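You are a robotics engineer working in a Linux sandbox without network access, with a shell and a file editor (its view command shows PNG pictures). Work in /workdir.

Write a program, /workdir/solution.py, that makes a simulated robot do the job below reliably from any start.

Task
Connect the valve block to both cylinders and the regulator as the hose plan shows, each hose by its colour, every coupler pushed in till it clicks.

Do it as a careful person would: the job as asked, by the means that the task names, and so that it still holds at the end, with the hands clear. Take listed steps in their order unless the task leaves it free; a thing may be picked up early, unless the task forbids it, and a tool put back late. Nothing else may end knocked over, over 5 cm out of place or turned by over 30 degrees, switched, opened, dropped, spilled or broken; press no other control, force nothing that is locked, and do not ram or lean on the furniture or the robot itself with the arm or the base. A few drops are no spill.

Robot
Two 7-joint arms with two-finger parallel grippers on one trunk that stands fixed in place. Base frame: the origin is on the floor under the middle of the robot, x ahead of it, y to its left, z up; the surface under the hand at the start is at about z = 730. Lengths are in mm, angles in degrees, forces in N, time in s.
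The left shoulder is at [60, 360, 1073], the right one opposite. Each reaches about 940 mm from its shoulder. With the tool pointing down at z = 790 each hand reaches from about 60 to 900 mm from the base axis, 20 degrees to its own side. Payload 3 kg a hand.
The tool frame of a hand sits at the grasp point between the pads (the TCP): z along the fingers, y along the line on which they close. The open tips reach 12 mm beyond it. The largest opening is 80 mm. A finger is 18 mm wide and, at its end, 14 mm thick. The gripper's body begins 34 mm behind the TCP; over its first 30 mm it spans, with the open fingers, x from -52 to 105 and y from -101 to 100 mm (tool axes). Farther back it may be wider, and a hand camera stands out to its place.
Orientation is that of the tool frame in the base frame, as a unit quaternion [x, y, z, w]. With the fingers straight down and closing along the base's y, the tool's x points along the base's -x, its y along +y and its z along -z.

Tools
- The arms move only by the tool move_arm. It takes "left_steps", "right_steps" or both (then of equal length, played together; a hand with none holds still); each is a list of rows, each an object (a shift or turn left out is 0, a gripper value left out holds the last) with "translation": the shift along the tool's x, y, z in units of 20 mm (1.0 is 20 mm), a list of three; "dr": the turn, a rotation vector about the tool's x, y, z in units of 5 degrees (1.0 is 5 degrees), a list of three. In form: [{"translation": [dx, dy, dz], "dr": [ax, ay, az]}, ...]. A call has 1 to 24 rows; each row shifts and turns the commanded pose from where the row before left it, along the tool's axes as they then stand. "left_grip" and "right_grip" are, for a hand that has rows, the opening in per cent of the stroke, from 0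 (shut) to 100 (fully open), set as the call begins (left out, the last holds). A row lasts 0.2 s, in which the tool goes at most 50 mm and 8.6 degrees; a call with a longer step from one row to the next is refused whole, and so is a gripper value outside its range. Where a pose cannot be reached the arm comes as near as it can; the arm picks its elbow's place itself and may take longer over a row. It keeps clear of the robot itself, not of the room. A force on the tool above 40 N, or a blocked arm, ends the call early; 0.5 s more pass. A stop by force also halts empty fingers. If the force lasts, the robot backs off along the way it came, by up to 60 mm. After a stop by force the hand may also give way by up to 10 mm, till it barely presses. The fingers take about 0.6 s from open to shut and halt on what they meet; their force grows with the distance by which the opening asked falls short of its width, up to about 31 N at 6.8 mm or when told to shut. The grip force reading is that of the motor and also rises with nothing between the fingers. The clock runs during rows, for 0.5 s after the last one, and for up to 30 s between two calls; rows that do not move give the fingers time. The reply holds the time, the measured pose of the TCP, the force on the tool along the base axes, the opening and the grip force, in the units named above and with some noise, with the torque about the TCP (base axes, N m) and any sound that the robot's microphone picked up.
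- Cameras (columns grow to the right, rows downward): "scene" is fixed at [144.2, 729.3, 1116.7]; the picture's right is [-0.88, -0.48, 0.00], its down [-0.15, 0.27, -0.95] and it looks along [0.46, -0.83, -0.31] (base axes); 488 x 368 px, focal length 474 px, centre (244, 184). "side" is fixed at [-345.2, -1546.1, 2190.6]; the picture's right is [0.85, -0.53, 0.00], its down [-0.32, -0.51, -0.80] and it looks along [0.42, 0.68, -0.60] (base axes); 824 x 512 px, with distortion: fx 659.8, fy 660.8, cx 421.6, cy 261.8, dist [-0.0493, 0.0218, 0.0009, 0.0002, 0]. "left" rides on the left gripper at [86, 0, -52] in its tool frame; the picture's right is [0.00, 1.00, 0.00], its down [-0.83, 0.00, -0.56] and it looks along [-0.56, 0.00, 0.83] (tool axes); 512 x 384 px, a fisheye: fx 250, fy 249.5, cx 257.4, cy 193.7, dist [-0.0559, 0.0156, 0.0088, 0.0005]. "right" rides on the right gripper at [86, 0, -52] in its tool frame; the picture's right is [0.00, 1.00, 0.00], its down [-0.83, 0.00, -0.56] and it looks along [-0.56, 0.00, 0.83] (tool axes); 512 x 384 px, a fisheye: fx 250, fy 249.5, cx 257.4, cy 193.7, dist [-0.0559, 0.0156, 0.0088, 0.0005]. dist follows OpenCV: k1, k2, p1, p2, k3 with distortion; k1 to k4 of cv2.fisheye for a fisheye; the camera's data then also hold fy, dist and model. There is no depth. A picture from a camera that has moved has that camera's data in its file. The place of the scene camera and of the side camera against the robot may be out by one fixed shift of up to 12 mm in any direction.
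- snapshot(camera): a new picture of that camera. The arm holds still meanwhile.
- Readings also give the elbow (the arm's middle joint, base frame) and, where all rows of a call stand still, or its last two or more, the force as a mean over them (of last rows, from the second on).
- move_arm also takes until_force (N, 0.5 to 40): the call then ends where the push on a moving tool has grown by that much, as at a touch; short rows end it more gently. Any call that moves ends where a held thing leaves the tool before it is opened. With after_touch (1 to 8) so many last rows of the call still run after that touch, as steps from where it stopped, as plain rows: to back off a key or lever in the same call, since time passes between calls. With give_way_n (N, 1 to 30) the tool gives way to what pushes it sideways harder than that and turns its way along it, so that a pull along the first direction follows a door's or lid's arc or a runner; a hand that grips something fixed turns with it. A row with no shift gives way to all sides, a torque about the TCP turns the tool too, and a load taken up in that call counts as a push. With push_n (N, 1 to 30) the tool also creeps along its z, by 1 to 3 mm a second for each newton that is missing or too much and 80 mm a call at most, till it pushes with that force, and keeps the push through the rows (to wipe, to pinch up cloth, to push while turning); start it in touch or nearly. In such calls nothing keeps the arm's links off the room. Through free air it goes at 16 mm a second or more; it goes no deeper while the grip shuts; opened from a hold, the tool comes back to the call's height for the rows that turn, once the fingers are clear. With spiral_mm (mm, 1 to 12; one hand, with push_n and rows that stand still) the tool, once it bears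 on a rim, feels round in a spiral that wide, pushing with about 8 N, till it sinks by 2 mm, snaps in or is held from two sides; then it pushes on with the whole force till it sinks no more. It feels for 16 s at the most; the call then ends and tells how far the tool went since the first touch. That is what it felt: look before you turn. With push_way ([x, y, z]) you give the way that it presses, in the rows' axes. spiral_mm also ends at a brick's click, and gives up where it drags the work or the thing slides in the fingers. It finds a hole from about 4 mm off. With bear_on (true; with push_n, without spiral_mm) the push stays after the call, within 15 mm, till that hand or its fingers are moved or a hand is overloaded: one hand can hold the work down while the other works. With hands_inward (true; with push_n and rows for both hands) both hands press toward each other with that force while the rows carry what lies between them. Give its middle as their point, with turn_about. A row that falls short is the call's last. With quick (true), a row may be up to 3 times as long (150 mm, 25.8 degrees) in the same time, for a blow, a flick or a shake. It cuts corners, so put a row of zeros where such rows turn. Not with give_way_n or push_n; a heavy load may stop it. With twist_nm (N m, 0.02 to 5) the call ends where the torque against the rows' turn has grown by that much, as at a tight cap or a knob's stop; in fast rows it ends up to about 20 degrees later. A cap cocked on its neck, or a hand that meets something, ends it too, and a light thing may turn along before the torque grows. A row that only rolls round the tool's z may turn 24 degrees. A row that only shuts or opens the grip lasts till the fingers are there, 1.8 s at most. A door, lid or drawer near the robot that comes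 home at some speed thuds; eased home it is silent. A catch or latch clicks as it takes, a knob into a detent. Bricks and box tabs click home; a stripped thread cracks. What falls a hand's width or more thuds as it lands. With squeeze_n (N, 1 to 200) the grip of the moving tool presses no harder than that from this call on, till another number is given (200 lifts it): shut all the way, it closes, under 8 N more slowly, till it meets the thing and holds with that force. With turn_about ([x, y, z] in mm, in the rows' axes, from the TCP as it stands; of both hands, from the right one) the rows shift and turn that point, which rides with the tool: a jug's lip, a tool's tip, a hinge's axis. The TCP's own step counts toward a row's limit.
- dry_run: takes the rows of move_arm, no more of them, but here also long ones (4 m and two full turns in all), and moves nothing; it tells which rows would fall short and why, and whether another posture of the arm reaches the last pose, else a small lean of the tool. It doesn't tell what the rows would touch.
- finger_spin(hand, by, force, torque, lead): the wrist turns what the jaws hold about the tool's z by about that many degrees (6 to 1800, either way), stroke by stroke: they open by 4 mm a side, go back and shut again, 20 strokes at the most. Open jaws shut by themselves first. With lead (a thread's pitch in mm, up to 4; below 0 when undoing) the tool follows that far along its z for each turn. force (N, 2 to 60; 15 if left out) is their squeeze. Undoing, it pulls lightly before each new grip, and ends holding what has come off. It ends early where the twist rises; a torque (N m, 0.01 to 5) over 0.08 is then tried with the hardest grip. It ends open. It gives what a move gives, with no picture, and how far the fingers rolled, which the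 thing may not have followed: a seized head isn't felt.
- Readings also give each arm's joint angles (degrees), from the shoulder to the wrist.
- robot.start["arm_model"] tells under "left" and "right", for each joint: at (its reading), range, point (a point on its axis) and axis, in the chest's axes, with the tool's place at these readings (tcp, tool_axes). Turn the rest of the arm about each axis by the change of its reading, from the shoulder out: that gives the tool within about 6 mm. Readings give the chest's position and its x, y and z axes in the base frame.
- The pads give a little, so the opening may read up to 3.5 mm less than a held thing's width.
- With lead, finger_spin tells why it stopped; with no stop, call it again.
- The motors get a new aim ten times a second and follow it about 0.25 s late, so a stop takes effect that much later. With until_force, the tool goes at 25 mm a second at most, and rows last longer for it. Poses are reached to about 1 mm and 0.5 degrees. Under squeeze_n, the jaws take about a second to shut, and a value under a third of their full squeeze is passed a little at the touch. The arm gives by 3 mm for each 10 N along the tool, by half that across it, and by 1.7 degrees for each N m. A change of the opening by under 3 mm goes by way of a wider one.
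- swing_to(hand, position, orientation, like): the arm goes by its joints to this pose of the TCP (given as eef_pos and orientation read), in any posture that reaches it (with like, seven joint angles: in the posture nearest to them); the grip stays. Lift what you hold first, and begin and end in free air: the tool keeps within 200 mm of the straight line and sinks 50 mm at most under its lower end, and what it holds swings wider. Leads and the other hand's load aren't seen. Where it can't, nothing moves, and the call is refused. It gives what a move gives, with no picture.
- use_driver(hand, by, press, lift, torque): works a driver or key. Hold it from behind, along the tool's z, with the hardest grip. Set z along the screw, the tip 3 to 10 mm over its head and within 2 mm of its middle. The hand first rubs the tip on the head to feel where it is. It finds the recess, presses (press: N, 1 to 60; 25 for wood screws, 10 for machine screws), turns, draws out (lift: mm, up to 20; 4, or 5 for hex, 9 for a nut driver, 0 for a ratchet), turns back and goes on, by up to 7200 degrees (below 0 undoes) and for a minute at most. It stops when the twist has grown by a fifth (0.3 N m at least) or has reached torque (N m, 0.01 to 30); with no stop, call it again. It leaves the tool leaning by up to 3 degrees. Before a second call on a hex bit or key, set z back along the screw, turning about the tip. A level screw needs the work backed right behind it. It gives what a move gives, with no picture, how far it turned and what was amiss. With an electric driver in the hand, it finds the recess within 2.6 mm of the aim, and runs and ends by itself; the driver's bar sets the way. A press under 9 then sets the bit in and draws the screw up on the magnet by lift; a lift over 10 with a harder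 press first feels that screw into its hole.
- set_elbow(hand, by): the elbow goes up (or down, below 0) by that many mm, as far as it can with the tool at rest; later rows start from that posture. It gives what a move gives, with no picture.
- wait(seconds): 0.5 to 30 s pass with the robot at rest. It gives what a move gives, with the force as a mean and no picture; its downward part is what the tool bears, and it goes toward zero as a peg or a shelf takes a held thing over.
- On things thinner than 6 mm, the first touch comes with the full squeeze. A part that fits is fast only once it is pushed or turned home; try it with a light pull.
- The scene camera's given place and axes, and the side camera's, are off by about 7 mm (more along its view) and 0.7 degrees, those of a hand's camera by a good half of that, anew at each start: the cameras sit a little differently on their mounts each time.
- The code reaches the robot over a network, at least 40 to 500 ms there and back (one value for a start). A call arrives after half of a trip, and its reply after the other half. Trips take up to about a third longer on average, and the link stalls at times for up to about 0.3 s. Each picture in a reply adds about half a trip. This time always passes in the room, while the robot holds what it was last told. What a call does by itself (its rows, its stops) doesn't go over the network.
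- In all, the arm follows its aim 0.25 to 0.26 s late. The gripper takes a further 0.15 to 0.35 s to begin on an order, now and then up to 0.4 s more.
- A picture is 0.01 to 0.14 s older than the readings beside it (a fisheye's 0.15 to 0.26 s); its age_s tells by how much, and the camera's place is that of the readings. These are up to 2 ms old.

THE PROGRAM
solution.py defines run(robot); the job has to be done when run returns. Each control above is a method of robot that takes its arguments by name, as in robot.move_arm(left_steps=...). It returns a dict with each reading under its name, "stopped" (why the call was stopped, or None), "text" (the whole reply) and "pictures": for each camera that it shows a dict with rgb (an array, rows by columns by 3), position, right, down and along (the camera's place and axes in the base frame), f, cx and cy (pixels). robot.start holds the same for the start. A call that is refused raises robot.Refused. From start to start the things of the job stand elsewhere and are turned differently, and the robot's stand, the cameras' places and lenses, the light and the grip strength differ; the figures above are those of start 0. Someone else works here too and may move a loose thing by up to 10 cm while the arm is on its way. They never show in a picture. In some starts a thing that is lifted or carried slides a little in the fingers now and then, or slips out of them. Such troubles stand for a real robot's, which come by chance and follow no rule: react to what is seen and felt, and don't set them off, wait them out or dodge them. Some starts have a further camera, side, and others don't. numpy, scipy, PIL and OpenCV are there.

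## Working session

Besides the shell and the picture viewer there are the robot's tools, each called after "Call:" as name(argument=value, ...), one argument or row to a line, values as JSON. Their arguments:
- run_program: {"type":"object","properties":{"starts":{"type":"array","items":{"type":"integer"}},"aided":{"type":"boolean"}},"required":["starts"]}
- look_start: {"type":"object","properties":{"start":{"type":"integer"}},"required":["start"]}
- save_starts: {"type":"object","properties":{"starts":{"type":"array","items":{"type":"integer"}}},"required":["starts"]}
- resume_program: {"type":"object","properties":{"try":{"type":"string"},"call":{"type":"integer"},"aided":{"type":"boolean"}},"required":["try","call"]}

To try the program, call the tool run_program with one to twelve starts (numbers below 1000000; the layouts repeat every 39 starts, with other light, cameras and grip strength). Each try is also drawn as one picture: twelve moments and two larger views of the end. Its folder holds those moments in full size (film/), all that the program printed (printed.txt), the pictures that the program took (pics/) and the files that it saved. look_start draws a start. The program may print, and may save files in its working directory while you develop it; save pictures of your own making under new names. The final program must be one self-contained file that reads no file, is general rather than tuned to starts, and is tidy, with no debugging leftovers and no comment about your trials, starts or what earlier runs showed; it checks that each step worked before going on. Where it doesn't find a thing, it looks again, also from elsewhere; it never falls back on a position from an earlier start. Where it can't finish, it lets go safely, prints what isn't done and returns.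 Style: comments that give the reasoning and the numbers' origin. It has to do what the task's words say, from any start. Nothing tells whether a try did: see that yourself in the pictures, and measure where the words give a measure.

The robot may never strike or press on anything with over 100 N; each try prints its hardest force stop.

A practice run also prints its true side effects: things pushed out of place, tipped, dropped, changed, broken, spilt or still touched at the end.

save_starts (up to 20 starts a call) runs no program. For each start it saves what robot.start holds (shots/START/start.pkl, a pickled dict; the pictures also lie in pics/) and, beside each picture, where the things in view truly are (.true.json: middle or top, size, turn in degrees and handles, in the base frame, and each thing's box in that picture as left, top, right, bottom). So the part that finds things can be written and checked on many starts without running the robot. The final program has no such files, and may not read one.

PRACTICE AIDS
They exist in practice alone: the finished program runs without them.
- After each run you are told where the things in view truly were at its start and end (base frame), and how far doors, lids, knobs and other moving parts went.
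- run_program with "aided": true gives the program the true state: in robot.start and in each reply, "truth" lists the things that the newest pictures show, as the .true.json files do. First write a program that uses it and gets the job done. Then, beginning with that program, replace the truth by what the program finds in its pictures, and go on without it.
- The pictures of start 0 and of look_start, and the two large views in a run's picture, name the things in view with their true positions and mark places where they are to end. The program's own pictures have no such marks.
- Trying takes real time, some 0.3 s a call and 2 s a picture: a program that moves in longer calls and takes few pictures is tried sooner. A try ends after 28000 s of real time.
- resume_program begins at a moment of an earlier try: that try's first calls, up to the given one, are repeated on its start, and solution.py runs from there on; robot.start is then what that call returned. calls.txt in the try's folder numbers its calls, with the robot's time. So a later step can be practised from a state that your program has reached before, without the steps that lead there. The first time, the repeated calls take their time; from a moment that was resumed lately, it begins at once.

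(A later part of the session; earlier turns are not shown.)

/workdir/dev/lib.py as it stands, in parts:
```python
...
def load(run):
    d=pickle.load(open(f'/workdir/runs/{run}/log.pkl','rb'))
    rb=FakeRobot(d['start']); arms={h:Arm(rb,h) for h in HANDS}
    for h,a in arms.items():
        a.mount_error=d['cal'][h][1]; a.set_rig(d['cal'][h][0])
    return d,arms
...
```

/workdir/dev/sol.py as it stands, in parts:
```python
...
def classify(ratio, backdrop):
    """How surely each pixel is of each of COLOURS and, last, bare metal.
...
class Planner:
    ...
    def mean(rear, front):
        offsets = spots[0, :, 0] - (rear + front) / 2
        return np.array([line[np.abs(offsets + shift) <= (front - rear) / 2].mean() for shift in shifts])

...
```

```bash
cd /workdir; cat src/g_table.py src/j_job.py
```

```text
# ---------------------------------------------------------------------------- the table

# The map of the table has a cell to the millimetre; its rows run along x, its columns along y.
MAP_FROM, MAP_TO = np.array([-500, -610]), np.array([6, 545])
MAP_POINTS = np.stack(np.meshgrid(*map(np.arange, MAP_FROM, MAP_TO), [5], indexing="ij"), -1)[:, :, 0]


def map_values(layer, points):
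    """A map's values at (..., 2) rig places."""
    uv = (points - MAP_FROM)[..., ::-1].reshape(-1, points.shape[-2], 2)
    return sample(layer, uv).reshape(points.shape[:-1])


def patch(along, across, step=2.0):
    """A grid of (along, across) offsets over two ranges."""
    grids = [np.linspace(a, b, int((b - a) / step) + 1) for a, b in (along, across)]
    return np.stack(np.meshgrid(*grids), -1).reshape(-1, 2)


def laid(offsets, point, yaw):
    """The rig places of such offsets, about one or many points with their yaws."""
    point, yaw = np.asarray(point)[..., None, :], np.asarray(yaw)[..., None]
    return point + offsets[:, :1] * heading(yaw) + offsets[:, 1:] * heading(yaw + 90)


def mirrored(offsets):
    return np.vstack([offsets, offsets * [1, -1]])


def straight_run(coupler, count=RUN_POINTS):
    return coupler - RUN_STEP * np.outer(np.arange(count), [*heading(coupler[2]), 0])


class Survey:
    """The table from straight above, each cell as the nearest view shows it."""

    def __init__(self):
        self.places = []        # of the camera
        self.range = np.full(MAP_POINTS.shape[:2], np.inf)
        self.cover = np.zeros((*self.range.shape, METAL + 1), np.float32)

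    def add(self, view):
        uv = view.project(MAP_POINTS)
        shown, height = view.shows(uv), view.place[2]
        # The distance to each cell, counted longer the more aslant it is seen.
        distance = np.where(shown, ((MAP_POINTS - view.place) ** 2).sum(-1) / height, np.inf)
        rgb = sample(view.rgb, uv)
        view.arm.table_colour = np.median(rgb[distance < 2.2 * height], 0)
        ratio = np.where(shown[..., None], rgb / view.arm.table_colour, 1).astype(np.float32)
        backdrop = ndimage.percentile_filter(ratio[::4, ::4].mean(-1), 70, size=13)
        cover = classify(ratio, cv2.resize(backdrop, ratio.shape[1::-1]) + 0.01)
        nearer = distance < self.range
        self.cover[nearer], self.range[nearer] = cover[nearer], distance[nearer]
        self.places.append(view.place)

    def shows_closely(self, point):
        return any(z < 250 and np.hypot(x - point[0], y - point[1]) < 90 for x, y, z in self.places)

    def seen_over(self, port):
        """The (x, y, yaw) on the map of a plugged coupler, which is well above the table."""
        place = min(self.places, key=lambda place: np.linalg.norm(port - place) ** 2 / place[2])
        ray = port - [BODY_END, 0, 0] - place
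        return np.r_[place[:2] + ray[:2] * (5 - place[2]) / ray[2], 0]


@dataclass
class End:
    """A loose end of a hose.

    Its run is (x, y, yaw toward the tip) every RUN_STEP from the coupler's middle on.
    """
    colour: int
    run: np.ndarray
    seen: bool          # False if the coupler is hidden, and guessed from the hose's run
    far: np.ndarray = None      # where the hose's other coupler is


class Table:
    """The hoses and loose couplers that a survey shows."""

    # The look of a coupler: (offsets, weight of its colour, weight of bare metal). A perfect
    # match scores 1.65, a bare hose about 0.5.
    PATTERN = (
        (patch((-12, 12), (-7, 7)), 1.0, 0.0),                      # hexagon
        (mirrored(patch((-14, 14), (10, 14))), -0.5, 0.0),          # table beside it
        (patch((15, 19), (-10, 10)), -0.25, 0.0),                   # its front shoulder
        (patch((-19, -15), (-10, 10)), -0.25, 0.0),                 # its rear shoulder
        (patch((16, 24), (-2, 2)), 0.0, 0.15),                      # tip
        (patch((-21, -15), (-2, 2)), 0.0, 0.15),                    # ferrule
        (patch((-40, -26), (-2, 2)), 0.35, 0.0),                    # hose
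        (patch((28, 42), (-4, 4)), -0.2, 0.0),                      # no hose beyond the tip
    )

    def __init__(self, survey, plan, filled):
        self.layers = [cv2.GaussianBlur(layer, (0, 0), 0.8) for layer in cv2.split(survey.cover)]
        self.hoses = {}     # the loose ends of each colour
        for colour in np.unique(plan[~filled]):
            ports = PORTS[filled & (plan == colour)]
            couplers = self.find_couplers(colour)[:2 - len(ports)]
            ends = [End(colour, self.trace(colour, coupler), True) for coupler in couplers]
            if len(ports):
                ends = ends or [self.hidden_end(colour, self.trace(colour, survey.seen_over(ports[0])))]
                ends[0].far = ports[0, :2] - [BODY_END, 0]
            elif ends:
                ends += [self.hidden_end(colour, ends[0].run)] * (2 - len(ends))
                ends[0].far, ends[1].far = ends[1].run[0, :2], ends[0].run[0, :2]
            if ends:
                self.hoses[colour] = ends

    def likeness(self, colour, point, yaw):
        score = 0
        for offsets, own, metal in self.PATTERN:
            layer = self.layers[colour if own else METAL]
            score = score + (own or metal) * map_values(layer, laid(offsets, point, yaw)).mean(-1)
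        return score

    def find_couplers(self, colour):
        """The (x, y, yaw) where the pattern fits, best first; tried where the colour is wide."""
        width, fits = cv2.GaussianBlur(self.layers[colour], (0, 0), 5), []
        peaks = np.argwhere((width > 0.55) & (width == cv2.dilate(width, np.ones((15, 15)))))
        for peak in sorted(peaks, key=lambda peak: -width[tuple(peak)])[:10]:
            best = np.r_[peak + MAP_FROM, 0.0]
            for shift, turns in ((3.0, range(-180, 180, 12)), (1.5, range(-9, 10, 3)), (0.5, range(-3, 4))):
                shifts = shift * np.arange(-2, 3)
                tries = best + np.stack(np.meshgrid(shifts, shifts, turns), -1).reshape(-1, 3)
                scores = self.likeness(colour, tries[:, :2], tries[:, 2])
                best = tries[scores.argmax()]
            fits.append((scores.max(), best))
        kept = []
        for score, place in sorted(fits, key=lambda fit: -fit[0]):
            if score > 0.95 and all(np.linalg.norm(place[:2] - other[:2]) > 14 for other in kept):
                kept.append(place)
        return kept

    def trace(self, colour, coupler):
        """The run of a hose from its coupler's (x, y, yaw), by a beam search.

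        Other colours count for a little, which carries the search under crossing hoses.
        """
        own = cv2.GaussianBlur(self.layers[colour], (0, 0), 1.5)
        worth = np.maximum(own, 0.3 * np.max(self.layers[:METAL], 0))
        turns = np.arange(-12.0, 13, 4)     # a step's turn, down to a bend of 24 mm radius
        runs, scores = straight_run(coupler, 6)[None], np.zeros(1)
        while runs.shape[1] < RUN_POINTS:
            yaws = runs[:, -1, 2:] + turns
            points = runs[:, -1:, :2] - RUN_STEP * heading(yaws)
            totals = (scores[:, None] + map_values(worth, points) - (turns / 24) ** 2).ravel()
            states = np.dstack([points, yaws]).reshape(-1, 3)
            order = np.argsort(-totals)
            firsts = np.unique(np.round(states[order] / [1.5, 1.5, 4]), axis=0, return_index=True)[1]
            kept = order[np.sort(firsts)[:60]]
            runs, scores = np.hstack([runs[kept // len(turns)], states[kept, None]]), totals[kept]
        support = np.cumsum(map_values(own, runs[:1, :, :2])[0] - 0.15)
        run = runs[0, :max(support.argmax(), 5) + 1]
        run[:, 2] = ndimage.uniform_filter1d(run[:, 2], 5, mode="nearest")
        return run

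    @staticmethod
    def hidden_end(colour, run):
        """The far end of a run, taking the hose to go straight on where it isn't seen."""
        back = run[::-1] + [0, 0, 180]
        missing = RUN_POINTS - len(run)
        coupler = np.r_[back[0, :2] + missing * RUN_STEP * heading(back[0, 2]), back[0, 2]]
        return End(colour, np.vstack([straight_run(coupler, missing), back]), False)

    def lies_on(self, upper, lower):
        """Whether one hose crosses over another: the lower one's colour has the deeper gap.

        Black isn't told well beside a colour, so there the colour's gap alone decides.
        """
        runs = [self.hoses[colour][0].run[6:-5, :2] for colour in (upper, lower)]
        near = np.linalg.norm(runs[0][:, None] - runs[1], axis=-1) < 4.5
        if not near.any():
            return False

        def least(colour, points):
            return 0.5 if COLOURS[colour] == "black" else map_values(self.layers[colour], points[None]).min()

        return least(upper, runs[0][near.any(1)]) > least(lower, runs[1][near.any(0)])


# ---------------------------------------------------------------------------- the job

def look_pose(x, y, height):
    """The pose that puts the camera about over a place, short of the rig's solid parts."""
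    return tool_pose([min(x + 60, -25), y, height], 0, -20)


class Job:
    """The two arms, what is known of the rig, and the order of the work."""

    MOST_STEPS = 70     # nearly three times the 25 steps that five hoses take
    # (x, outward, z, yaw, lean): unlike enough to tell the camera's seat from the rig's place.
    STUDY_POSES = ((-130, 0, 190, 0, 22), (-70, 150, 120, 0, 22), (-110, -50, 130, -35, 5),
                   (-70, 60, 110, 35, 15), (-50, -20, 100, 0, 15))

    def __init__(self, robot):
        self.robot = robot
        self.arms = [Arm(robot, hand) for hand in HANDS]
        self.plan = None
        self.filled = np.zeros(len(PORTS), bool)
        self.lanes = {}     # the x of each hose's lane, till all are laid out
        self.spent = []     # the steps since a coupler last went in

    def easier_arm(self, *poses):
        return min(self.arms, key=lambda arm: arm.strain(*poses))

    def arm_for(self, *poses):
        """The arm that reaches these poses more easily; None if neither reaches them."""
        arm = self.easier_arm(*poses)
        return arm if arm.strain(*poses) < 1 else None

    def stand_by(self, arm):
        """Take an arm out of the other's way, high at its own side."""
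        pose = tool_pose((np.array([340, arm.side * 600, 1100]) - arm.rig[:3]) @ arm.rig_axes)
        if np.abs(arm.aim - pose).max() > 5:
            arm.go(pose)

    def make_way(self, arm, *poses):
        """Send the other arm aside unless it is well clear of these poses (a gripper is 202 wide)."""
        other = self.arms[arm is self.arms[0]]
        if any(arm.side * (pose[1] - other.aim[1]) < 380 for pose in poses):
            self.stand_by(other)

    def view_from(self, arm, pose):
        self.make_way(arm, pose)
        if np.abs(arm.aim - pose).max() > 5:
            arm.go(pose, rest=2)    # the rest rows outlast the lag of the arm and the picture
        return arm.look()

    def set_up(self):
        """Find the rig, looking again from elsewhere if need be, and let each hand study it."""
        views = [View(arm, self.robot.start["pictures"][arm.hand]) for arm in self.arms]
        rig = find_rig(views)
        for x, y, lean in ((450, 220, 0), (520, 330, 10), (560, 180, 20)):
            if rig is None:
                rig = find_rig([self.view_from(arm, tool_pose([x, arm.side * y, 330], 0, lean))
                                for arm in self.arms])
        if rig is None:
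            raise Unfinished("the row of ports wasn't found")
        for arm in self.arms:
            arm.set_rig(rig)
        for arm in self.arms:
            self.stand_by(self.arms[arm is self.arms[0]])
            self.study_rig(arm)
        if self.plan is None:
            raise Unfinished("the hose plan couldn't be read")

    def study_rig(self, arm):
        """Read the plan, and look at the ports from near and far and from both sides."""
        side, views = arm.side, []
        y = side * 75 - 15
        for x, aside in ((-60, 0), (-30, -side * 70), (-30, side * 70)):
            if self.plan is None:
                self.plan = read_plan(self.view_from(arm, tool_pose([x, y + aside, 320], 0, 40)))
        for higher in (0, 30):
            for x, aside, z, yaw, lean in self.STUDY_POSES:
                pose = tool_pose([x - higher, y + side * aside, z + higher], side * yaw, lean)
                views.append(self.view_from(arm, pose))
            found = calibrate(arm, views)
            arm.go(shifted(arm.aim, x=-60, z=100))
            if found:
                return
        raise Unfinished("the ports couldn't be measured")

    def survey(self):
        """Each hand looks at its half of the table, the one that worked last going first."""
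        survey = Survey()
        for arm in sorted(self.arms, key=lambda arm: arm.aim[2]):
            inner, outer = (look_pose(x, arm.side * 240 - 30, 260) for x in (-140, -350))
            for pose in sorted((inner, outer), key=lambda pose: abs(pose[0] - arm.aim[0])):
                survey.add(self.view_from(arm, pose))
                if pose is outer:       # out here the hand has room to stray
                    arm.reset_posture()
        return survey

    def next_step(self, survey):
        """The best step by this survey. Plugging begins once all hoses are seen and laid out."""
        planner = Planner(self, Table(survey, self.plan, self.filled))
        step = self.lanes is not None and planner.lay_out()
        if not step and len(planner.hoses) == len(set(self.plan[~self.filled])):
            self.lanes = None
        return step or (planner.connect() if self.lanes is None else None)

    def choose(self):
        """The next step, checked from close by; None if nothing more can be done."""
        survey = self.survey()
        further = [look_pose(x, y, 200) for x in (-380, -230, -70) for y in (-450, -200, 100, 380)]
        for _ in range(len(further) + 6):
            step = self.next_step(survey)
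            if step is None:
                if not further:
                    return None
                pose = further.pop()
            elif survey.shows_closely(step.way[0]):
                return step
            else:
                pose = look_pose(*step.way[0][:2], 150)
            # The hand that is to do the step looks itself, unless that stretches its arm.
            arm = step.arm if step and step.arm.strain(pose) < 0.9 else self.easier_arm(pose)
            survey.add(self.view_from(arm, pose))
        return step

    def do(self, step):
        """Carry out a step; whatever comes of it, the hand ends open and above the table."""
        self.make_way(step.arm, *step.way)
        self.spent.append(step)
        if step.lane:
            self.lanes[step.colour] = step.lane
        try:
            ACTIONS[step.kind](self, step)
        except Setback as trouble:
            print(f"{step.kind} {COLOURS[step.colour]}: {trouble}")
            self.spent.append(step)     # a step that fails counts double
        finally:
            let_go(step.arm)
        if step.kind == "plug":
            if self.filled[step.port]:
                self.spent = []
            else:
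                self.check_port(step.port)

    def check_port(self, port):
        """See whether a port has its coupler, and press it again if it stands out.

        A latched coupler has 3 mm of play; one that hasn't clicked sticks 4 to 5 short.
        """
        seat = seated_pose(port, 15)
        arm = self.easier_arm(seat)
        for x, z in ((-25, 140), (-35, 125), (-25, 150)):
            short = stand_off(self.view_from(arm, tool_pose([x, PORT_Y[port], z])), port)
            home = short is not None and short <= 2.5
            if home and self.filled[port]:
                return
            if short is not None:
                try:
                    must(arm.go(at_height(shifted(seat, x=-5), HOVER_Z)), "the arm didn't get there")
                    self.filled[port] |= press_again(arm, seat) or home
                except Setback as trouble:
                    print(f"press at {PORT_NAMES[port]}: {trouble}")
                finally:
                    let_go(arm)
        self.filled[port] &= home

    def work(self):
        """Do steps till none is left, then check all ports, and go on if one turns out empty."""
        for _ in range(self.MOST_STEPS):
            step = None if self.filled.all() else self.choose()
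            if step:
                self.do(step)
                continue
            before = self.filled.copy()
            for port in range(len(PORTS)):
                self.check_port(port)
            if self.filled.all():
                return
            if (self.filled == before).all():
                raise Unfinished("no loose coupler can be found or freed")
        raise Unfinished("too many steps have failed")


def run(robot):
    job = Job(robot)
    try:
        job.set_up()
        job.work()
        print("All ten couplers are home in their ports.")
    except (Unfinished, robot.Refused) as reason:
        left = ", ".join(name for name, filled in zip(PORT_NAMES, job.filled) if not filled)
        print(f"Not finished: {reason}. Ports without a hose: {left}.")
    for arm in sorted(job.arms, key=lambda arm: arm.aim[2]):
        job.stand_by(arm)
```

```bash
cd /workdir; cat src/h_planner.py src/z_debug.py; cat dev/held.py; cat dev/ed.py; cat dev/lib.py
```

```text
# ---------------------------------------------------------------------------- choosing a step

# A plugged hose loops out to 235 from the ports. The lanes lie beyond that, and far enough
# apart for the open fingers, which reach 27 to either side of a coupler.
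LANES = (-410, -365, -320, -275, -230)
# From this far off the ports, the gripper's 202 mm bar clears any plugged coupler.
FREE_X = -145.0
# A coupler is plugged holding it 7 behind its middle, which leaves the tip free.
GRIP_BEHIND, GRIP_OPENING, PINCH_OPENING = 7.0, 26.0, 18.0

# The gripper's low points as (ahead, aside, behind the TCP), felt out against the blocks.
OUTLINE = np.vstack([np.insert(patch(ahead, aside, 7), 2, behind, 1) for ahead, aside, behind in (
    ((-18, 18), (-101, 101), 34),       # bar
    ((24, 52), (-18, 18), 44),          # bump on its back
    ((-105, -45), (-30, 30), 43),       # camera
    ((-9, 9), (-14, 14), -12),          # fingertips
)])


def table_pose(point, yaw, lean):
    """The pose in which the fingertips (12.5 beyond the TCP, 16 wide) just touch the table."""
    return tool_pose([*point, np.abs(heading(lean)) @ [12.5, 8]], yaw, lean)


def seated_pose(port, lean):
    """Where the TCP is when a coupler that was gripped on the table is home in a port."""
    return shifted(table_pose([-BODY_END - GRIP_BEHIND, PORT_Y[port]], 0, lean), z=PORT_Z - LYING_Z)


def fits(pose, filled):
    """Whether the gripper can come down to a pose beside the rig and the plugged couplers."""
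    plugs = [[FERRULE_END - BODY_END - 2, y - 9, y + 9, PORT_Z + 9] for y in PORT_Y[filled]]
    front, right, left, top = np.vstack([RIG_BOXES, *plugs]).T
    x, y, z = (pose[:3] + OUTLINE @ rotation(*pose[3:]).T).T[..., None]
    return not np.any((x > front - 4) & (y > right - 4) & (y < left + 4) & (z < top + 1))


def pulled_run(far, yaw, pull=10.0):
    """The run of a hose that is drawn straight, dragging its far end along a little."""
    return straight_run(np.r_[far + (SPAN + pull) * heading(yaw), yaw])


def bent_run(far, straight, bend):
    """The run of a plugged hose that leaves its port straight and then bends with a radius of 120."""
    arc = 120 * np.radians(abs(bend))
    yaws = 180 - bend * ramp(RUN_STEP * np.arange(RUN_POINTS), straight, straight + arc)
    return np.c_[far + RUN_STEP * np.cumsum(heading(yaws), 0), yaws][::-1]


def swing(start, finish, pivot, lift):
    """The way of a hand that lifts a hose, swings it about its far end and lays it down.

    A lifted hose spans less, so the hand keeps nearer by a fifth of the lift.
    """
    way = np.linspace(start, finish, 4)
    before, after = (start[:2] - pivot) @ [1, 1j], (finish[:2] - pivot) @ [1, 1j]
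    bearings = np.angle(before, deg=True) + np.linspace(0, np.angle(after / before, deg=True), 4)
    way[:, :2] = pivot + (np.linspace(abs(before), abs(after), 4)[:, None] - lift / 5) * heading(bearings)
    return [start, *shifted(way, z=lift), finish]


@dataclass
class Step:
    """What to do next. The hand comes down on the table at the first pose of the way."""
    cost: float
    kind: str
    colour: int
    arm: Arm
    way: list
    opening: float
    port: int = None
    lane: float = None


def cheapest(steps):
    return min(filter(None, steps), key=lambda step: step.cost, default=None)


class Planner:
    """Weighs the steps that the table allows.

    Costs only rank the steps: a clean plug is 0, a shift or rake starts at 6 to 12, and turning
    to another hose at 18. Anything under the fingers adds 1 for some 10 to 25 square mm.
    A step that was tried before costs more each time, so that another gets its turn.
    """

    def __init__(self, job, table):
        self.job, self.table, self.hoses = job, table, table.hoses
        self.anything = np.max(table.layers, 0)
        self.others = [np.max(table.layers[:k] + table.layers[k + 1:METAL], 0) for k in range(METAL)]

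    def depth(self, colour):
        return -self.hoses[colour][0].run[:, 0].mean()

    def lay_out(self):
        """A step that brings a hose into its lane; None when all lie in theirs.

        The lanes fill from the outside in, with the uppermost and outermost hose first.
        """
        lanes = self.job.lanes
        waiting = [colour for colour in self.hoses if colour not in lanes]
        load = {lower: sum(self.table.lies_on(upper, lower) for upper in waiting if upper != lower)
                for lower in waiting}
        for colour in [*lanes, *sorted(waiting, key=lambda colour: (load[colour], -self.depth(colour)))]:
            if colour not in self.hoses or sum(step.colour == colour for step in self.job.spent) >= 7:
                continue
            lane = lanes[colour] if colour in lanes else LANES[len(lanes)]
            inmost = FREE_X if lane == LANES[-1] else lane + 25
            steps = []
            for end in self.hoses[colour]:
                if not lane - 25 < end.run[0, 0] < inmost:
                    lift = 20 if load.get(colour) else 85       # slide out from under a load
                    steps += [self.shift(end, self.lane_runs(end, lane), lift), self.rake(end, 8)]
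            if not steps:
                lanes[colour] = lane
            elif step := cheapest(steps):
                step.lane = lane
                return step
        return None

    @staticmethod
    def lane_runs(end, lane):
        """The (cost, run) that bring an end into a lane, with spares for the edge of the reach.

        The last swing should be the smaller one, as it leaves the hose straighter.
        """
        runs = []
        for short, pull in product((0, 15), (10, 60)):
            yaw = np.degrees(np.arccos(np.clip((lane + short - end.far[0]) / (SPAN + pull), -0.9, 0.9)))
            run = pulled_run(end.far, np.copysign(yaw, end.run[0, 1] - end.far[1]), pull)
            runs.append((abs(lane - end.far[0]) / 100 + short / 15 + pull / 40, run))
        return runs

    def connect(self):
        """A step toward plugging: a hose that is begun comes first, then the innermost."""
        best = None
        order = sorted(self.hoses, key=lambda colour: (len(self.hoses[colour]), self.depth(colour)))
        for rank, colour in enumerate(order):
            base = 18 * rank
            best = cheapest([best] + [self.plug(end, base) for end in self.hoses[colour]])
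            if best is None or best.cost > base + 6:
                for end in self.hoses[colour]:
                    targets = self.better_runs(end, base + 6)
                    best = cheapest([best, self.shift(end, targets, 70), self.rake(end, base + 12)])
        return best

    def area(self, layer, offsets, place):
        """The square millimetres that a layer covers in a patch about an (x, y, yaw)."""
        return 4 * map_values(layer, laid(offsets, place[:2], place[2])).sum(-1)

    def repeats(self, kind, colour, point):
        """How often this kind of step was spent on this hose, the more so at this place."""
        return sum(1 if np.linalg.norm(step.way[0][:2] - point[:2]) < 15 else 0.3
                   for step in self.job.spent if (step.kind, step.colour) == (kind, colour))

    def lies_bare(self, end, index):
        """Whether the hose shows at a point of its run, and is down on the table there."""
        point = end.run[index, :2]
        aloft = len(self.hoses[end.colour]) == 1 and np.linalg.norm(point - end.far) < 160
        return not aloft and map_values(self.table.layers[end.colour], point[None, None])[0, 0] > 0.4

    def side_of(self, end):
        """1 if this end is to go into its hose's left port, -1 for the right one."""
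        left, right = self.job.filled[self.job.plan == end.colour]
        return 1 if right or (not left and end.run[0, 1] > end.far[1]) else -1

    def plug_way(self, end, coupler):
        """The arm, poses and port for plugging an end that lies at (x, y, yaw); or None.

        The yaw is counted so that the hose forms a plain U. The valve and the regulator need
        the hand to lean back; at the cylinders it may stand upright, which reaches farther.
        """
        side, filled = self.side_of(end), self.job.filled
        port = np.flatnonzero(self.job.plan == end.colour)[::side][0]
        yaw = nearest_angle(coupler[2], 110 * side)
        for lean in (15, 6, -3):
            way = [table_pose(coupler[:2] - GRIP_BEHIND * heading(yaw), yaw, lean), seated_pose(port, lean)]
            clear = fits(way[0], filled) and (lean == 15 or fits(way[1], filled))
            if clear and (arm := self.job.arm_for(*way)):
                return arm, way, port
        return None

    def plug(self, end, cost):
        coupler, others = end.run[0], self.others[end.colour]
        in_the_way = self.area(self.anything, mirrored(patch((-16, 2), (13, 27))), coupler)
        found = end.seen and in_the_way < 45 and self.plug_way(end, coupler)
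        if not found:
            return None
        arm, way, port = found
        # On top of a hose the coupler would sit too high in the fingers.
        cost += in_the_way / 15 + self.area(others, patch((-30, 32), (-14, 14)), coupler) / 10
        if len(self.hoses[end.colour]) == 2:
            # A hose that is pushed rather than drawn along its lane buckles into the next.
            cost += max(SPAN + 45 + end.far[0] - self.side_of(end) * (PORT_Y[port] - end.far[1]), 0) / 40
        cost += 5 * self.repeats("plug", end.colour, way[0])
        return Step(cost, "plug", end.colour, arm, way, GRIP_OPENING, port=port)

    def better_runs(self, end, cost):
        """The best few (cost, run) in which an end would lie clear and could be plugged.

        The hose springs back a little, so each comes with a second run that must do as well.
        """
        side, coupler = self.side_of(end), end.run[0]
        if len(self.hoses[end.colour]) == 1:
            pairs = [[bent_run(end.far, straight, side * (bend - spring)) for spring in (0, 10)]
                     for straight, bend in product(range(40, 201, 32), range(60, 121, 15))]
        else:
            chord = np.angle((coupler[:2] - end.far) @ [1, 1j], deg=True)
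            pairs = [[pulled_run(end.far, chord + turn, pull)]
                     for turn, pull in product(range(-40, 41, 8), (10, 80, 150))]
        room = ndimage.distance_transform_edt(self.others[end.colour] < 0.5).astype(np.float32)
        tried = [step.way[-1][:2] for step in self.job.spent if step.colour == end.colour]
        options = []
        for pair in pairs:
            x, y, _ = target = pair[0][0]
            distance = np.linalg.norm(target[:2] - coupler[:2])
            if LANES[0] - 20 < x < FREE_X - 15 and abs(y + 30) < 500 and distance > 25:
                clearance = min(map_values(room, run[None, :6, :2]).min() for run in pair)
                again = sum(np.linalg.norm(pair[0][:, :2] - point, axis=1).min() < 15 for point in tried)
                options.append((cost + distance / 100 + 8 * ramp(clearance, 50, 15) + 4 * again, pair))
        good = ((cost, pair[0]) for cost, pair in sorted(options, key=lambda option: option[0])
                if all(self.plug_way(end, run[0]) for run in pair))
        return list(islice(good, 5))

    def holds(self, end):
        """The best few (cost, index in the run, opening) to take hold of an end.

        The coupler is tall enough to be gripped by fingers that rest on a neighbouring hose;
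        the hose itself needs bare table on both sides.
        """
        others, options = self.others[end.colour], []
        if end.seen:
            cost = self.area(self.anything, mirrored(patch((-9, 9), (13, 27))), end.run[0]) / 25
            cost += self.area(others, patch((-14, 14), (-10, 10)), end.run[0]) / 25
            options.append((cost, 0, GRIP_OPENING))
        for index, place in enumerate(end.run[:60]):
            if index > 6 and self.lies_bare(end, index):
                cost = 1 + index * RUN_STEP / 40 + self.area(others, patch((-10, 10), (-6, 6)), place) / 15
                cost += self.area(self.anything, mirrored(patch((-10, 10), (8, 24))), place) / 12
                options.append((cost, index, PINCH_OPENING))
        options = [(cost + 5 * self.repeats("shift", end.colour, end.run[index]), index, opening)
                   for cost, index, opening in options]
        kept = []
        for cost, index, opening in sorted(options):
            x, y, yaw = end.run[index]
            pose = table_pose([x, y], nearest_angle(2 * yaw, 0) / 2, 0)     # the camera away from the rig
            if all(abs(index - other[1]) > 6 for other in kept) and fits(pose, self.job.filled):
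                kept.append((cost, index, opening))
        return kept[:5]

    def shift(self, end, targets, lift):
        """Take hold of an end and lay it down in one of the (cost, run) given.

        The hand may face either way along the hose, and lean if that brings it into reach.
        """
        pairs = sorted(product(self.holds(end), targets), key=lambda pair: pair[0][0] + pair[1][0])
        for (cost, index, opening), (more, run) in pairs:
            here, there = end.run[index], run[index]
            turn = nearest_angle(there[2] - here[2], 0)
            for lean in (0, 12, -12):
                ways = []
                for yaw in nearest_angle(here[2] + np.array([0, 180]), -turn / 2):
                    start, finish = table_pose(here[:2], yaw, lean), table_pose(there[:2], yaw + turn, lean)
                    if fits(start, self.job.filled) and fits(finish, self.job.filled):
                        ways.append(swing(start, finish, end.far, lift))
                for way in sorted(ways, key=lambda way: min(arm.strain(*way) for arm in self.job.arms)):
                    if arm := self.job.arm_for(*way):
                        return Step(cost + more, "shift", end.colour, arm, way, opening)
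        return None

    def rake(self, end, cost):
        """Set the shut fingers down behind a hose at the rail and draw it out.

        About 100 mm from the coupler, the hose's end follows without swinging round. The hand
        leans far back, so that its body clears the blocks.
        """
        others, options = self.others[end.colour], []
        for index, (x, y, yaw) in enumerate(end.run[:60]):
            along_rail = min(x, end.run[0, 0]) >= FREE_X + 20 and abs(heading(yaw)[0]) <= 0.75
            if index < 10 or not along_rail or not self.lies_bare(end, index):
                continue
            edge = end.run[np.abs(end.run[:, 1] - y) < 15, 0].max()
            for gap in (14, 10, 7, 21, 28):
                start = table_pose([edge + gap, y], 0, 22)
                if fits(start, self.job.filled):
                    more = abs(index * RUN_STEP - 110) / 50 + abs(gap - 14) / 5
                    more += self.area(others, patch((-8, 12), (-16, 16)), start[[0, 1, 3]]) / 25
                    more += 4 * self.repeats("rake", end.colour, start)
                    options.append((cost + more, start))
        for cost, start in sorted(options, key=lambda option: option[0])[:8]:
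            way = [start, np.r_[FREE_X, start[1:]]]
            if arm := self.job.arm_for(*way):
                return Step(cost, "rake", end.colour, arm, way, 0)
        return None


# ======================= DEBUG =======================
import pickle, time as _time
LOG = []
_PAL = np.array([[230,30,30],[240,210,0],[0,170,60],[30,90,255],[0,0,0],[200,170,230]], np.float32)
def _r(x, n=0): return np.round(np.asarray(x, float), n).tolist() if n else np.round(np.asarray(x, float)).astype(int).tolist()
_STATE = dict(n=0, table=None, t=0)
def _out(*a):
    with open('detail.txt', 'a') as f: print(*a, file=f)
def _draw(T, step):
    L = np.dstack(T.layers); im = np.clip(255*(1-L.sum(-1, keepdims=True)), 0, 255) + L@_PAL
    im = np.ascontiguousarray(np.clip(im, 0, 255).astype(np.uint8))
    px = lambda p: (np.round((np.asarray(p)-MAP_FROM)[..., ::-1])).astype(np.int32)
    for e in sum(T.hoses.values(), []):
        cv2.polylines(im, [px(laid(np.array([[-13,-9],[13,-9],[26,0],[13,9],[-13,9]]), e.run[0,:2], e.run[0,2]))], True, (255,0,255) if e.seen else (0,200,200), 1)
        for p in e.run[::3]: cv2.circle(im, tuple(px(p[:2]).tolist()), 1, (255,255,255), -1)
    if step:
        for p, c in ((step.way[0], (255,120,0)), (step.way[-1], (0,200,200))):
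            cv2.polylines(im, [px(laid(np.array([[-9,-27],[9,-27],[9,27],[-9,27]]), p[:2], p[3]))], True, c, 2)
        cv2.polylines(im, [px(np.array(step.way)[:, :2])], False, (255,120,0), 1)
    im = np.ascontiguousarray(im[::-1, ::-1])
    if step: cv2.putText(im, f"{_STATE['n']} {step.kind} {COLOURS[step.colour]} {step.arm.hand[0]} {step.cost:.1f}", (10, 495), 0, 1.1, (0,0,0), 2)
    return im
_pinit = Planner.__init__
def _pi(self, job, table): _STATE['table'] = table; _pinit(self, job, table)
Planner.__init__ = _pi
_best = Job.next_step
def _pbest(self, sights):
    t = _time.process_time(); s = _best(self, sights)
    _out('  plan', s and (s.kind, COLOURS[s.colour], s.arm.hand, round(float(s.cost), 1), _r(s.way[0][[0,1,3,4]])), 'cpu', round(_time.process_time()-t, 1))
    return s
Job.next_step = _pbest
_look = Arm.look
def _alook(self):
    r = self.robot.snapshot(camera=self.hand)
    pic = dict(r['pictures'][self.hand]); v = View(self, pic)
    pic = dict(pic, rgb=cv2.imencode('.jpg', pic['rgb'][..., ::-1], [1, 97, cv2.IMWRITE_JPEG_SAMPLING_FACTOR, cv2.IMWRITE_JPEG_SAMPLING_FACTOR_444])[1])
    LOG.append(dict(n=_STATE['n'], hand=self.hand, pic=pic, truth=r.get('truth'), pose=self.pose(), width=self.width(), filled=_STATE['job'].filled.copy(), aim=self.aim.copy(), table=self.table_colour, lanes=dict(_STATE['job'].lanes) if _STATE['job'].lanes is not None else None, plan=_STATE['job'].plan))
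    return v
Arm.look = _alook
_call = Arm.call
def _acall(self, rows, opening=None, **o):
    r = _call(self, rows, opening, **o); _STATE['t'] = r['time_s']
    extra = [l for l in r['text'].split('\n') if not l.startswith(('left_', 'right_', 'time_s', 'chest'))]
    _out('    ', r['time_s'], self.hand[0], len(rows), {k: v for k, v in o.items() if k != 'push_way'}, opening, _r(self.pose(), 1), 'F', _r(self.force(), 1), 'w', self.width(), 'j', _r(self.read('joint angles')), ' | '.join(extra)[:330])
    if 'spiral_mm' in o: _STATE['sp'].append(('+' if 'snap' in r['text'] else 'NO') + str(_r(self.pose()[:3] - _STATE['step'].way[-1][:3])).replace(' ', ''))
    if 'pop' in r['text'] or 'thud' in r['text']: print('HEARD', [l for l in extra if 'heard' in l])
    return r
Arm.call = _acall
_do = Job.do
def _jdo(self, step):
    cv2.imwrite(f"map{_STATE['n']:02d}.png", _draw(_STATE['table'], step)[..., ::-1])
    _out('STEP', _STATE['n'], step.kind, COLOURS[step.colour], step.arm.hand, step.port, _r(step.way[0]), _r(step.way[-1]))
    _STATE.update(step=step, sp=[]); _do(self, step)
    print(f"{_STATE['n']}{step.kind[0]}{'rygbk'[step.colour]}{''.join(_STATE['sp'])}", end=' ')
    _STATE['n'] += 1
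Job.do = _jdo
_so = stand_off
def stand_off(view, port):
    r = _so(view, port); print(f"c{port}:{r}", end=' '); return r
_init = Job.__init__
def _jinit(self, robot): _STATE['job'] = self; _init(self, robot)
Job.__init__ = _jinit
_run = run
def run(robot):
    try:
        _run(robot)
        if _STATE['job'].plan is not None:
            j = _STATE['job']; cv2.imwrite(f"map{_STATE['n']:02d}.png", _draw(_STATE['table'], None)[..., ::-1])
    finally:
        j = _STATE['job']
        pickle.dump(dict(log=LOG, start=robot.start, plan=j.plan, cal={a.hand: (a.rig, a.mount_error) for a in j.arms}), open('log.pkl', 'wb'))

INJECT = False
if INJECT:
    _carry = carry
    _rng = np.random.default_rng()
    def carry(arm, *poses, **options):
        st = _STATE['step']
        if st.kind == 'plug' and _rng.random() < 0.3 and _STATE.get('drops', 0) < 4:
            _STATE['drops'] = _STATE.get('drops', 0) + 1
            f = _rng.uniform(0.4, 2.0); k = int(f)
            p = poses[k] + (poses[k + 1] - poses[k]) * (f - k)
            arm.go(*poses[:k + 1], p, **options)
            arm.still(4, opening=24); arm.travel(shifted(arm.aim, z=25)); arm.still(3, opening=0)
            raise Setback(f"DROP at {_r(p[:4])}")
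        return _carry(arm, *poses, **options)
import sys; sys.path.insert(0,'/workdir')
from dev.lib import *
import pickle
items=[]
for path in sorted(glob.glob('/workdir/runs/01[789]_*')+glob.glob('/workdir/runs/02*')):
    run=path.split('/')[-1]
    try: d,arms=load(run)
    except FileNotFoundError: continue
    steps={int(l.split()[1]):l.split()[2:5] for l in open(f'{path}/detail.txt') if l.startswith('STEP')}
    for e in d['log']:
        if e['n'] in steps and steps[e['n']][0]=='plug' and 12<e['width']<18 and e['pose'][2]<100:
            v=view_of(arms,e)
            g=np.insert(np.stack(np.meshgrid(np.arange(-50,30,0.5),np.arange(-20,20.1,0.5),indexing='ij'),-1),2,-4.5,-1)
            im=sample(v.rgb,v.project(e['pose'][:3]+g))
            spots=np.insert(patch((-33,-24),(-3,3),1),2,-4.5,1)
            ratio=sample(v.rgb,v.project(e['pose'][:3]+spots)[None])/e['table']
            sh=classify(ratio.astype(np.float32),1.0)[0,:,:4].mean(0)
            items.append(dict(run=run,n=e['n'],colour=COLOURS.index(steps[e['n']][1]),im=im,table=e['table'],sh=sh,w=e['width']))
pickle.dump(items,open('/workdir/dev/held.pkl','wb')); print(len(items))
def sub(f,a,b,n=1):
    s=open(f'/workdir/src/{f}.py').read(); assert s.count(a)>=1,(f,a); open(f'/workdir/src/{f}.py','w').write(s.replace(a,b) if n==0 else s.replace(a,b,n))
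def cut(f,a,b,new=''):
    s=open(f'/workdir/src/{f}.py').read(); i=s.index(a); j=s.index(b,i); open(f'/workdir/src/{f}.py','w').write(s[:i]+new+s[j:])
import pickle, sys, glob, numpy as np
sys.path.insert(0,'/workdir')
src=''.join(open(f).read() for f in sorted(glob.glob('/workdir/src/[a-y]_*.py')))
open('/workdir/dev/sol.py','w').write(src)
from dev.sol import *
class FakeRobot:
    def __init__(s,start): s.start=start
    class Refused(Exception): pass
def load(run):
    d=pickle.load(open(f'/workdir/runs/{run}/log.pkl','rb'))
    rb=FakeRobot(d['start']); arms={h:Arm(rb,h) for h in HANDS}
    for h,a in arms.items():
        a.mount_error=d['cal'][h][1]; a.set_rig(d['cal'][h][0])
    return d,arms
PAL=np.array([[230,30,30],[240,210,0],[0,170,60],[30,90,255],[0,0,0],[200,170,230]],np.float32)
def draw(T,extra=None):
    L=np.dstack(T.layers); im=np.clip(255*(1-L.sum(-1,keepdims=True)),0,255)+L@PAL
    im=np.ascontiguousarray(np.clip(im,0,255).astype(np.uint8))
    px=lambda p:(np.round((np.asarray(p)-MAP_FROM)[...,::-1])).astype(np.int32)
    for e in T.ends:
        cv2.polylines(im,[px(laid(np.array([[-13,-9],[13,-9],[26,0],[13,9],[-13,9]]),e.point,e.yaw))],True,(255,0,255),1)
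        for p in e.run[::2]: cv2.circle(im,tuple(px(p[:2]).tolist()),1,(255,255,255) ,-1)
        cv2.circle(im,tuple(px(e.run[-1,:2]).tolist()),5,(255,120,0),1)
    if extra: extra(im,px)
    return im[::-1,::-1]
def truth_ends(a,truth):
    out=[]
    for x in truth or []:
        if 'coupler' in x['name']:
            c=(x['centre']-a.rig[:3])@a.rig_axes; yaw=x['yaw']+90-a.rig[3]
            out.append((COLOURS.index(x['name'].split()[0]),c[:2]-1.5*heading(yaw),yaw,c[2]))
    return out
def compare(a,T,truth,near=None):
    res=[]
    for c,p,yaw,z in truth_ends(a,truth):
        if near is not None and np.linalg.norm(p-near)>100: continue
        es=[e for e in T.ends if e.colour==c and np.linalg.norm(e.point-p)<25]
        if not es: res.append((c,np.nan,np.nan,np.nan,0,z)); continue
        e=es[0]; d=e.point-p
        res.append((c,d@heading(yaw),d@heading(yaw+90),nearest_angle(e.yaw-yaw,0),e.score,z))
    return res
def view_of(arms,e):
    pic=dict(e['pic']); pic['rgb']=cv2.imdecode(pic['rgb'],1)[...,::-1] if pic['rgb'].ndim<3 else pic['rgb']
    return View(arms[e['hand']],pic)
def job_of(d,arms):
    job=Job(FakeRobot(d['start'])); job.arms=[arms[h] for h in HANDS]; job.plan=d['plan']; return job
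def survey_of(d,arms,n,k=99):
    es=[e for e in d['log'] if e['n']==n and e['pose'][4]<-15][:k]
    S=Survey()
    for e in es: S.add(view_of(arms,e))
    return S,es
```

```bash
cd /workdir; cat > dev/held2.py <<'E'
import sys; sys.path.insert(0,'/workdir')
from dev.lib import *
items=pickle.load(open('/workdir/dev/held.pkl','rb'))
xs=np.arange(-50,30,0.5); ys=np.arange(-20,20.1,0.5)
C=[]
for it in items:
    C.append(classify((it['im']/it['table']).astype(np.float32),1.0)[...,:4])
C=np.array(C); col=np.array([it['colour'] for it in items])
def ev(name,f):
    sh=np.array([f(c) for c in C])
    own=np.array([s[c] for s,c in zip(sh,col) if c<4])
    other=np.array([np.delete(s,c).max() for s,c in zip(sh,col) if c<4])
    blk=sh[col==4].max(1)
    print(name,'own min',np.sort(own)[:6].round(2),'other max',np.sort(other)[-3:].round(2),'black max',np.sort(blk)[-5:].round(2))
def box(x0,x1,y):
    mx=(xs>=x0)&(xs<=x1); my=np.abs(ys)<=y
    return lambda c:c[mx][:,my].mean((0,1))
def best(x0,x1,y,Y):
    mx=(xs>=x0)&(xs<=x1)
    def f(c):
        line=c[mx].mean(0)
        k=int(4*y)+1
        l=ndimage.uniform_filter1d(line,k,axis=0)
        return l[np.abs(ys)<=Y].max(0)
    return f
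for a in [(-33,-24,3),(-38,-28,3),(-42,-30,3),(-45,-34,3),(-45,-30,4),(-50,-36,4)]:
    ev(str(a),box(*a))
for a in [(-33,-24,2,3),(-38,-28,2,4),(-42,-30,2,4),(-45,-34,2,5),(-45,-30,2,5)]:
    ev('best'+str(a),best(*a))
sh=np.array([box(-33,-24,3)(c) for c in C])
bad=[i for i in range(len(items)) if col[i]<4 and sh[i,col[i]]<0.6]
print([(items[i]['run'],items[i]['n'],items[i]['w']) for i in bad])
rng=np.random.default_rng(0)
sel=bad[:12]+list(rng.choice(np.flatnonzero(col==4),6))+list(rng.choice(len(items),6))
tiles=[cv2.resize(np.clip(items[i]['im']/items[i]['table']*160,0,255).astype(np.uint8)[::-1,::-1],None,fx=2,fy=2) for i in sel]
while len(tiles)%8: tiles.append(tiles[0]*0)
im=np.vstack([np.hstack(tiles[k:k+8]) for k in range(0,len(tiles),8)])
cv2.imwrite('/workdir/view/a.png',im[...,::-1])
E
python dev/held2.py
```

```text
(-33, -24, 3) own min [0.07 0.26 0.34 0.37 0.46 0.49] other max [0.16 0.17 0.2 ] black max [0.16 0.19 0.19 0.19 0.2 ]
(-38, -28, 3) own min [0.35 0.45 0.45 0.45 0.46 0.47] other max [0.12 0.14 0.15] black max [0.18 0.18 0.19 0.23 0.27]
(-42, -30, 3) own min [0.38 0.42 0.43 0.44 0.44 0.48] other max [0.09 0.11 0.13] black max [0.14 0.14 0.15 0.2  0.21]
(-45, -34, 3) own min [0.3  0.35 0.39 0.41 0.43 0.43] other max [0.08 0.08 0.1 ] black max [0.1  0.1  0.13 0.13 0.19]
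(-45, -30, 4) own min [0.38 0.41 0.43 0.44 0.44 0.45] other max [0.1  0.12 0.19] black max [0.15 0.16 0.18 0.19 0.21]
(-50, -36, 4) own min [0.27 0.32 0.37 0.38 0.4  0.41] other max [0.08 0.08 0.09] black max [0.09 0.11 0.11 0.13 0.2 ]
best(-33, -24, 2, 3) own min [0.25 0.4  0.48 0.49 0.78 0.89] other max [0.44 0.45 0.47] black max [0.4  0.42 0.43 0.53 0.54]
best(-38, -28, 2, 4) own min [0.51 0.65 0.82 0.9  0.91 0.92] other max [0.36 0.39 0.48] black max [0.39 0.39 0.41 0.43 0.53]
best(-42, -30, 2, 4) own min [0.73 0.81 0.89 0.9  0.9  0.91] other max [0.22 0.28 0.37] black max [0.27 0.31 0.31 0.35 0.38]
best(-45, -34, 2, 5) own min [0.87 0.88 0.89 0.9  0.91 0.91] other max [0.27 0.27 0.28] black max [0.21 0.22 0.22 0.24 0.33]
best(-45, -30, 2, 5) own min [0.76 0.83 0.89 0.9  0.9  0.92] other max [0.26 0.32 0.37] black max [0.25 0.27 0.31 0.32 0.33]
[('017_start21', 19, 14.5), ('017_start40', 22, 16.0), ('018_start6', 21, 15.3), ('019_start13', 18, 15.5), ('019_start16', 21, 15.7), ('019_start19', 14, 15.6), ('019_start22', 16, 15.7), ('019_start24', 12, 13.6), ('019_start26', 12, 16.0), ('019_start26', 13, 15.7), ('019_start26', 17, 15.2), ('020_start17', 20, 15.4), ('020_start32', 17, 14.2), ('020_start32', 19, 14.0), ('020_start41', 15, 15.4), ('020_start41', 21, 15.7), ('020_start83', 11, 13.3)]
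```

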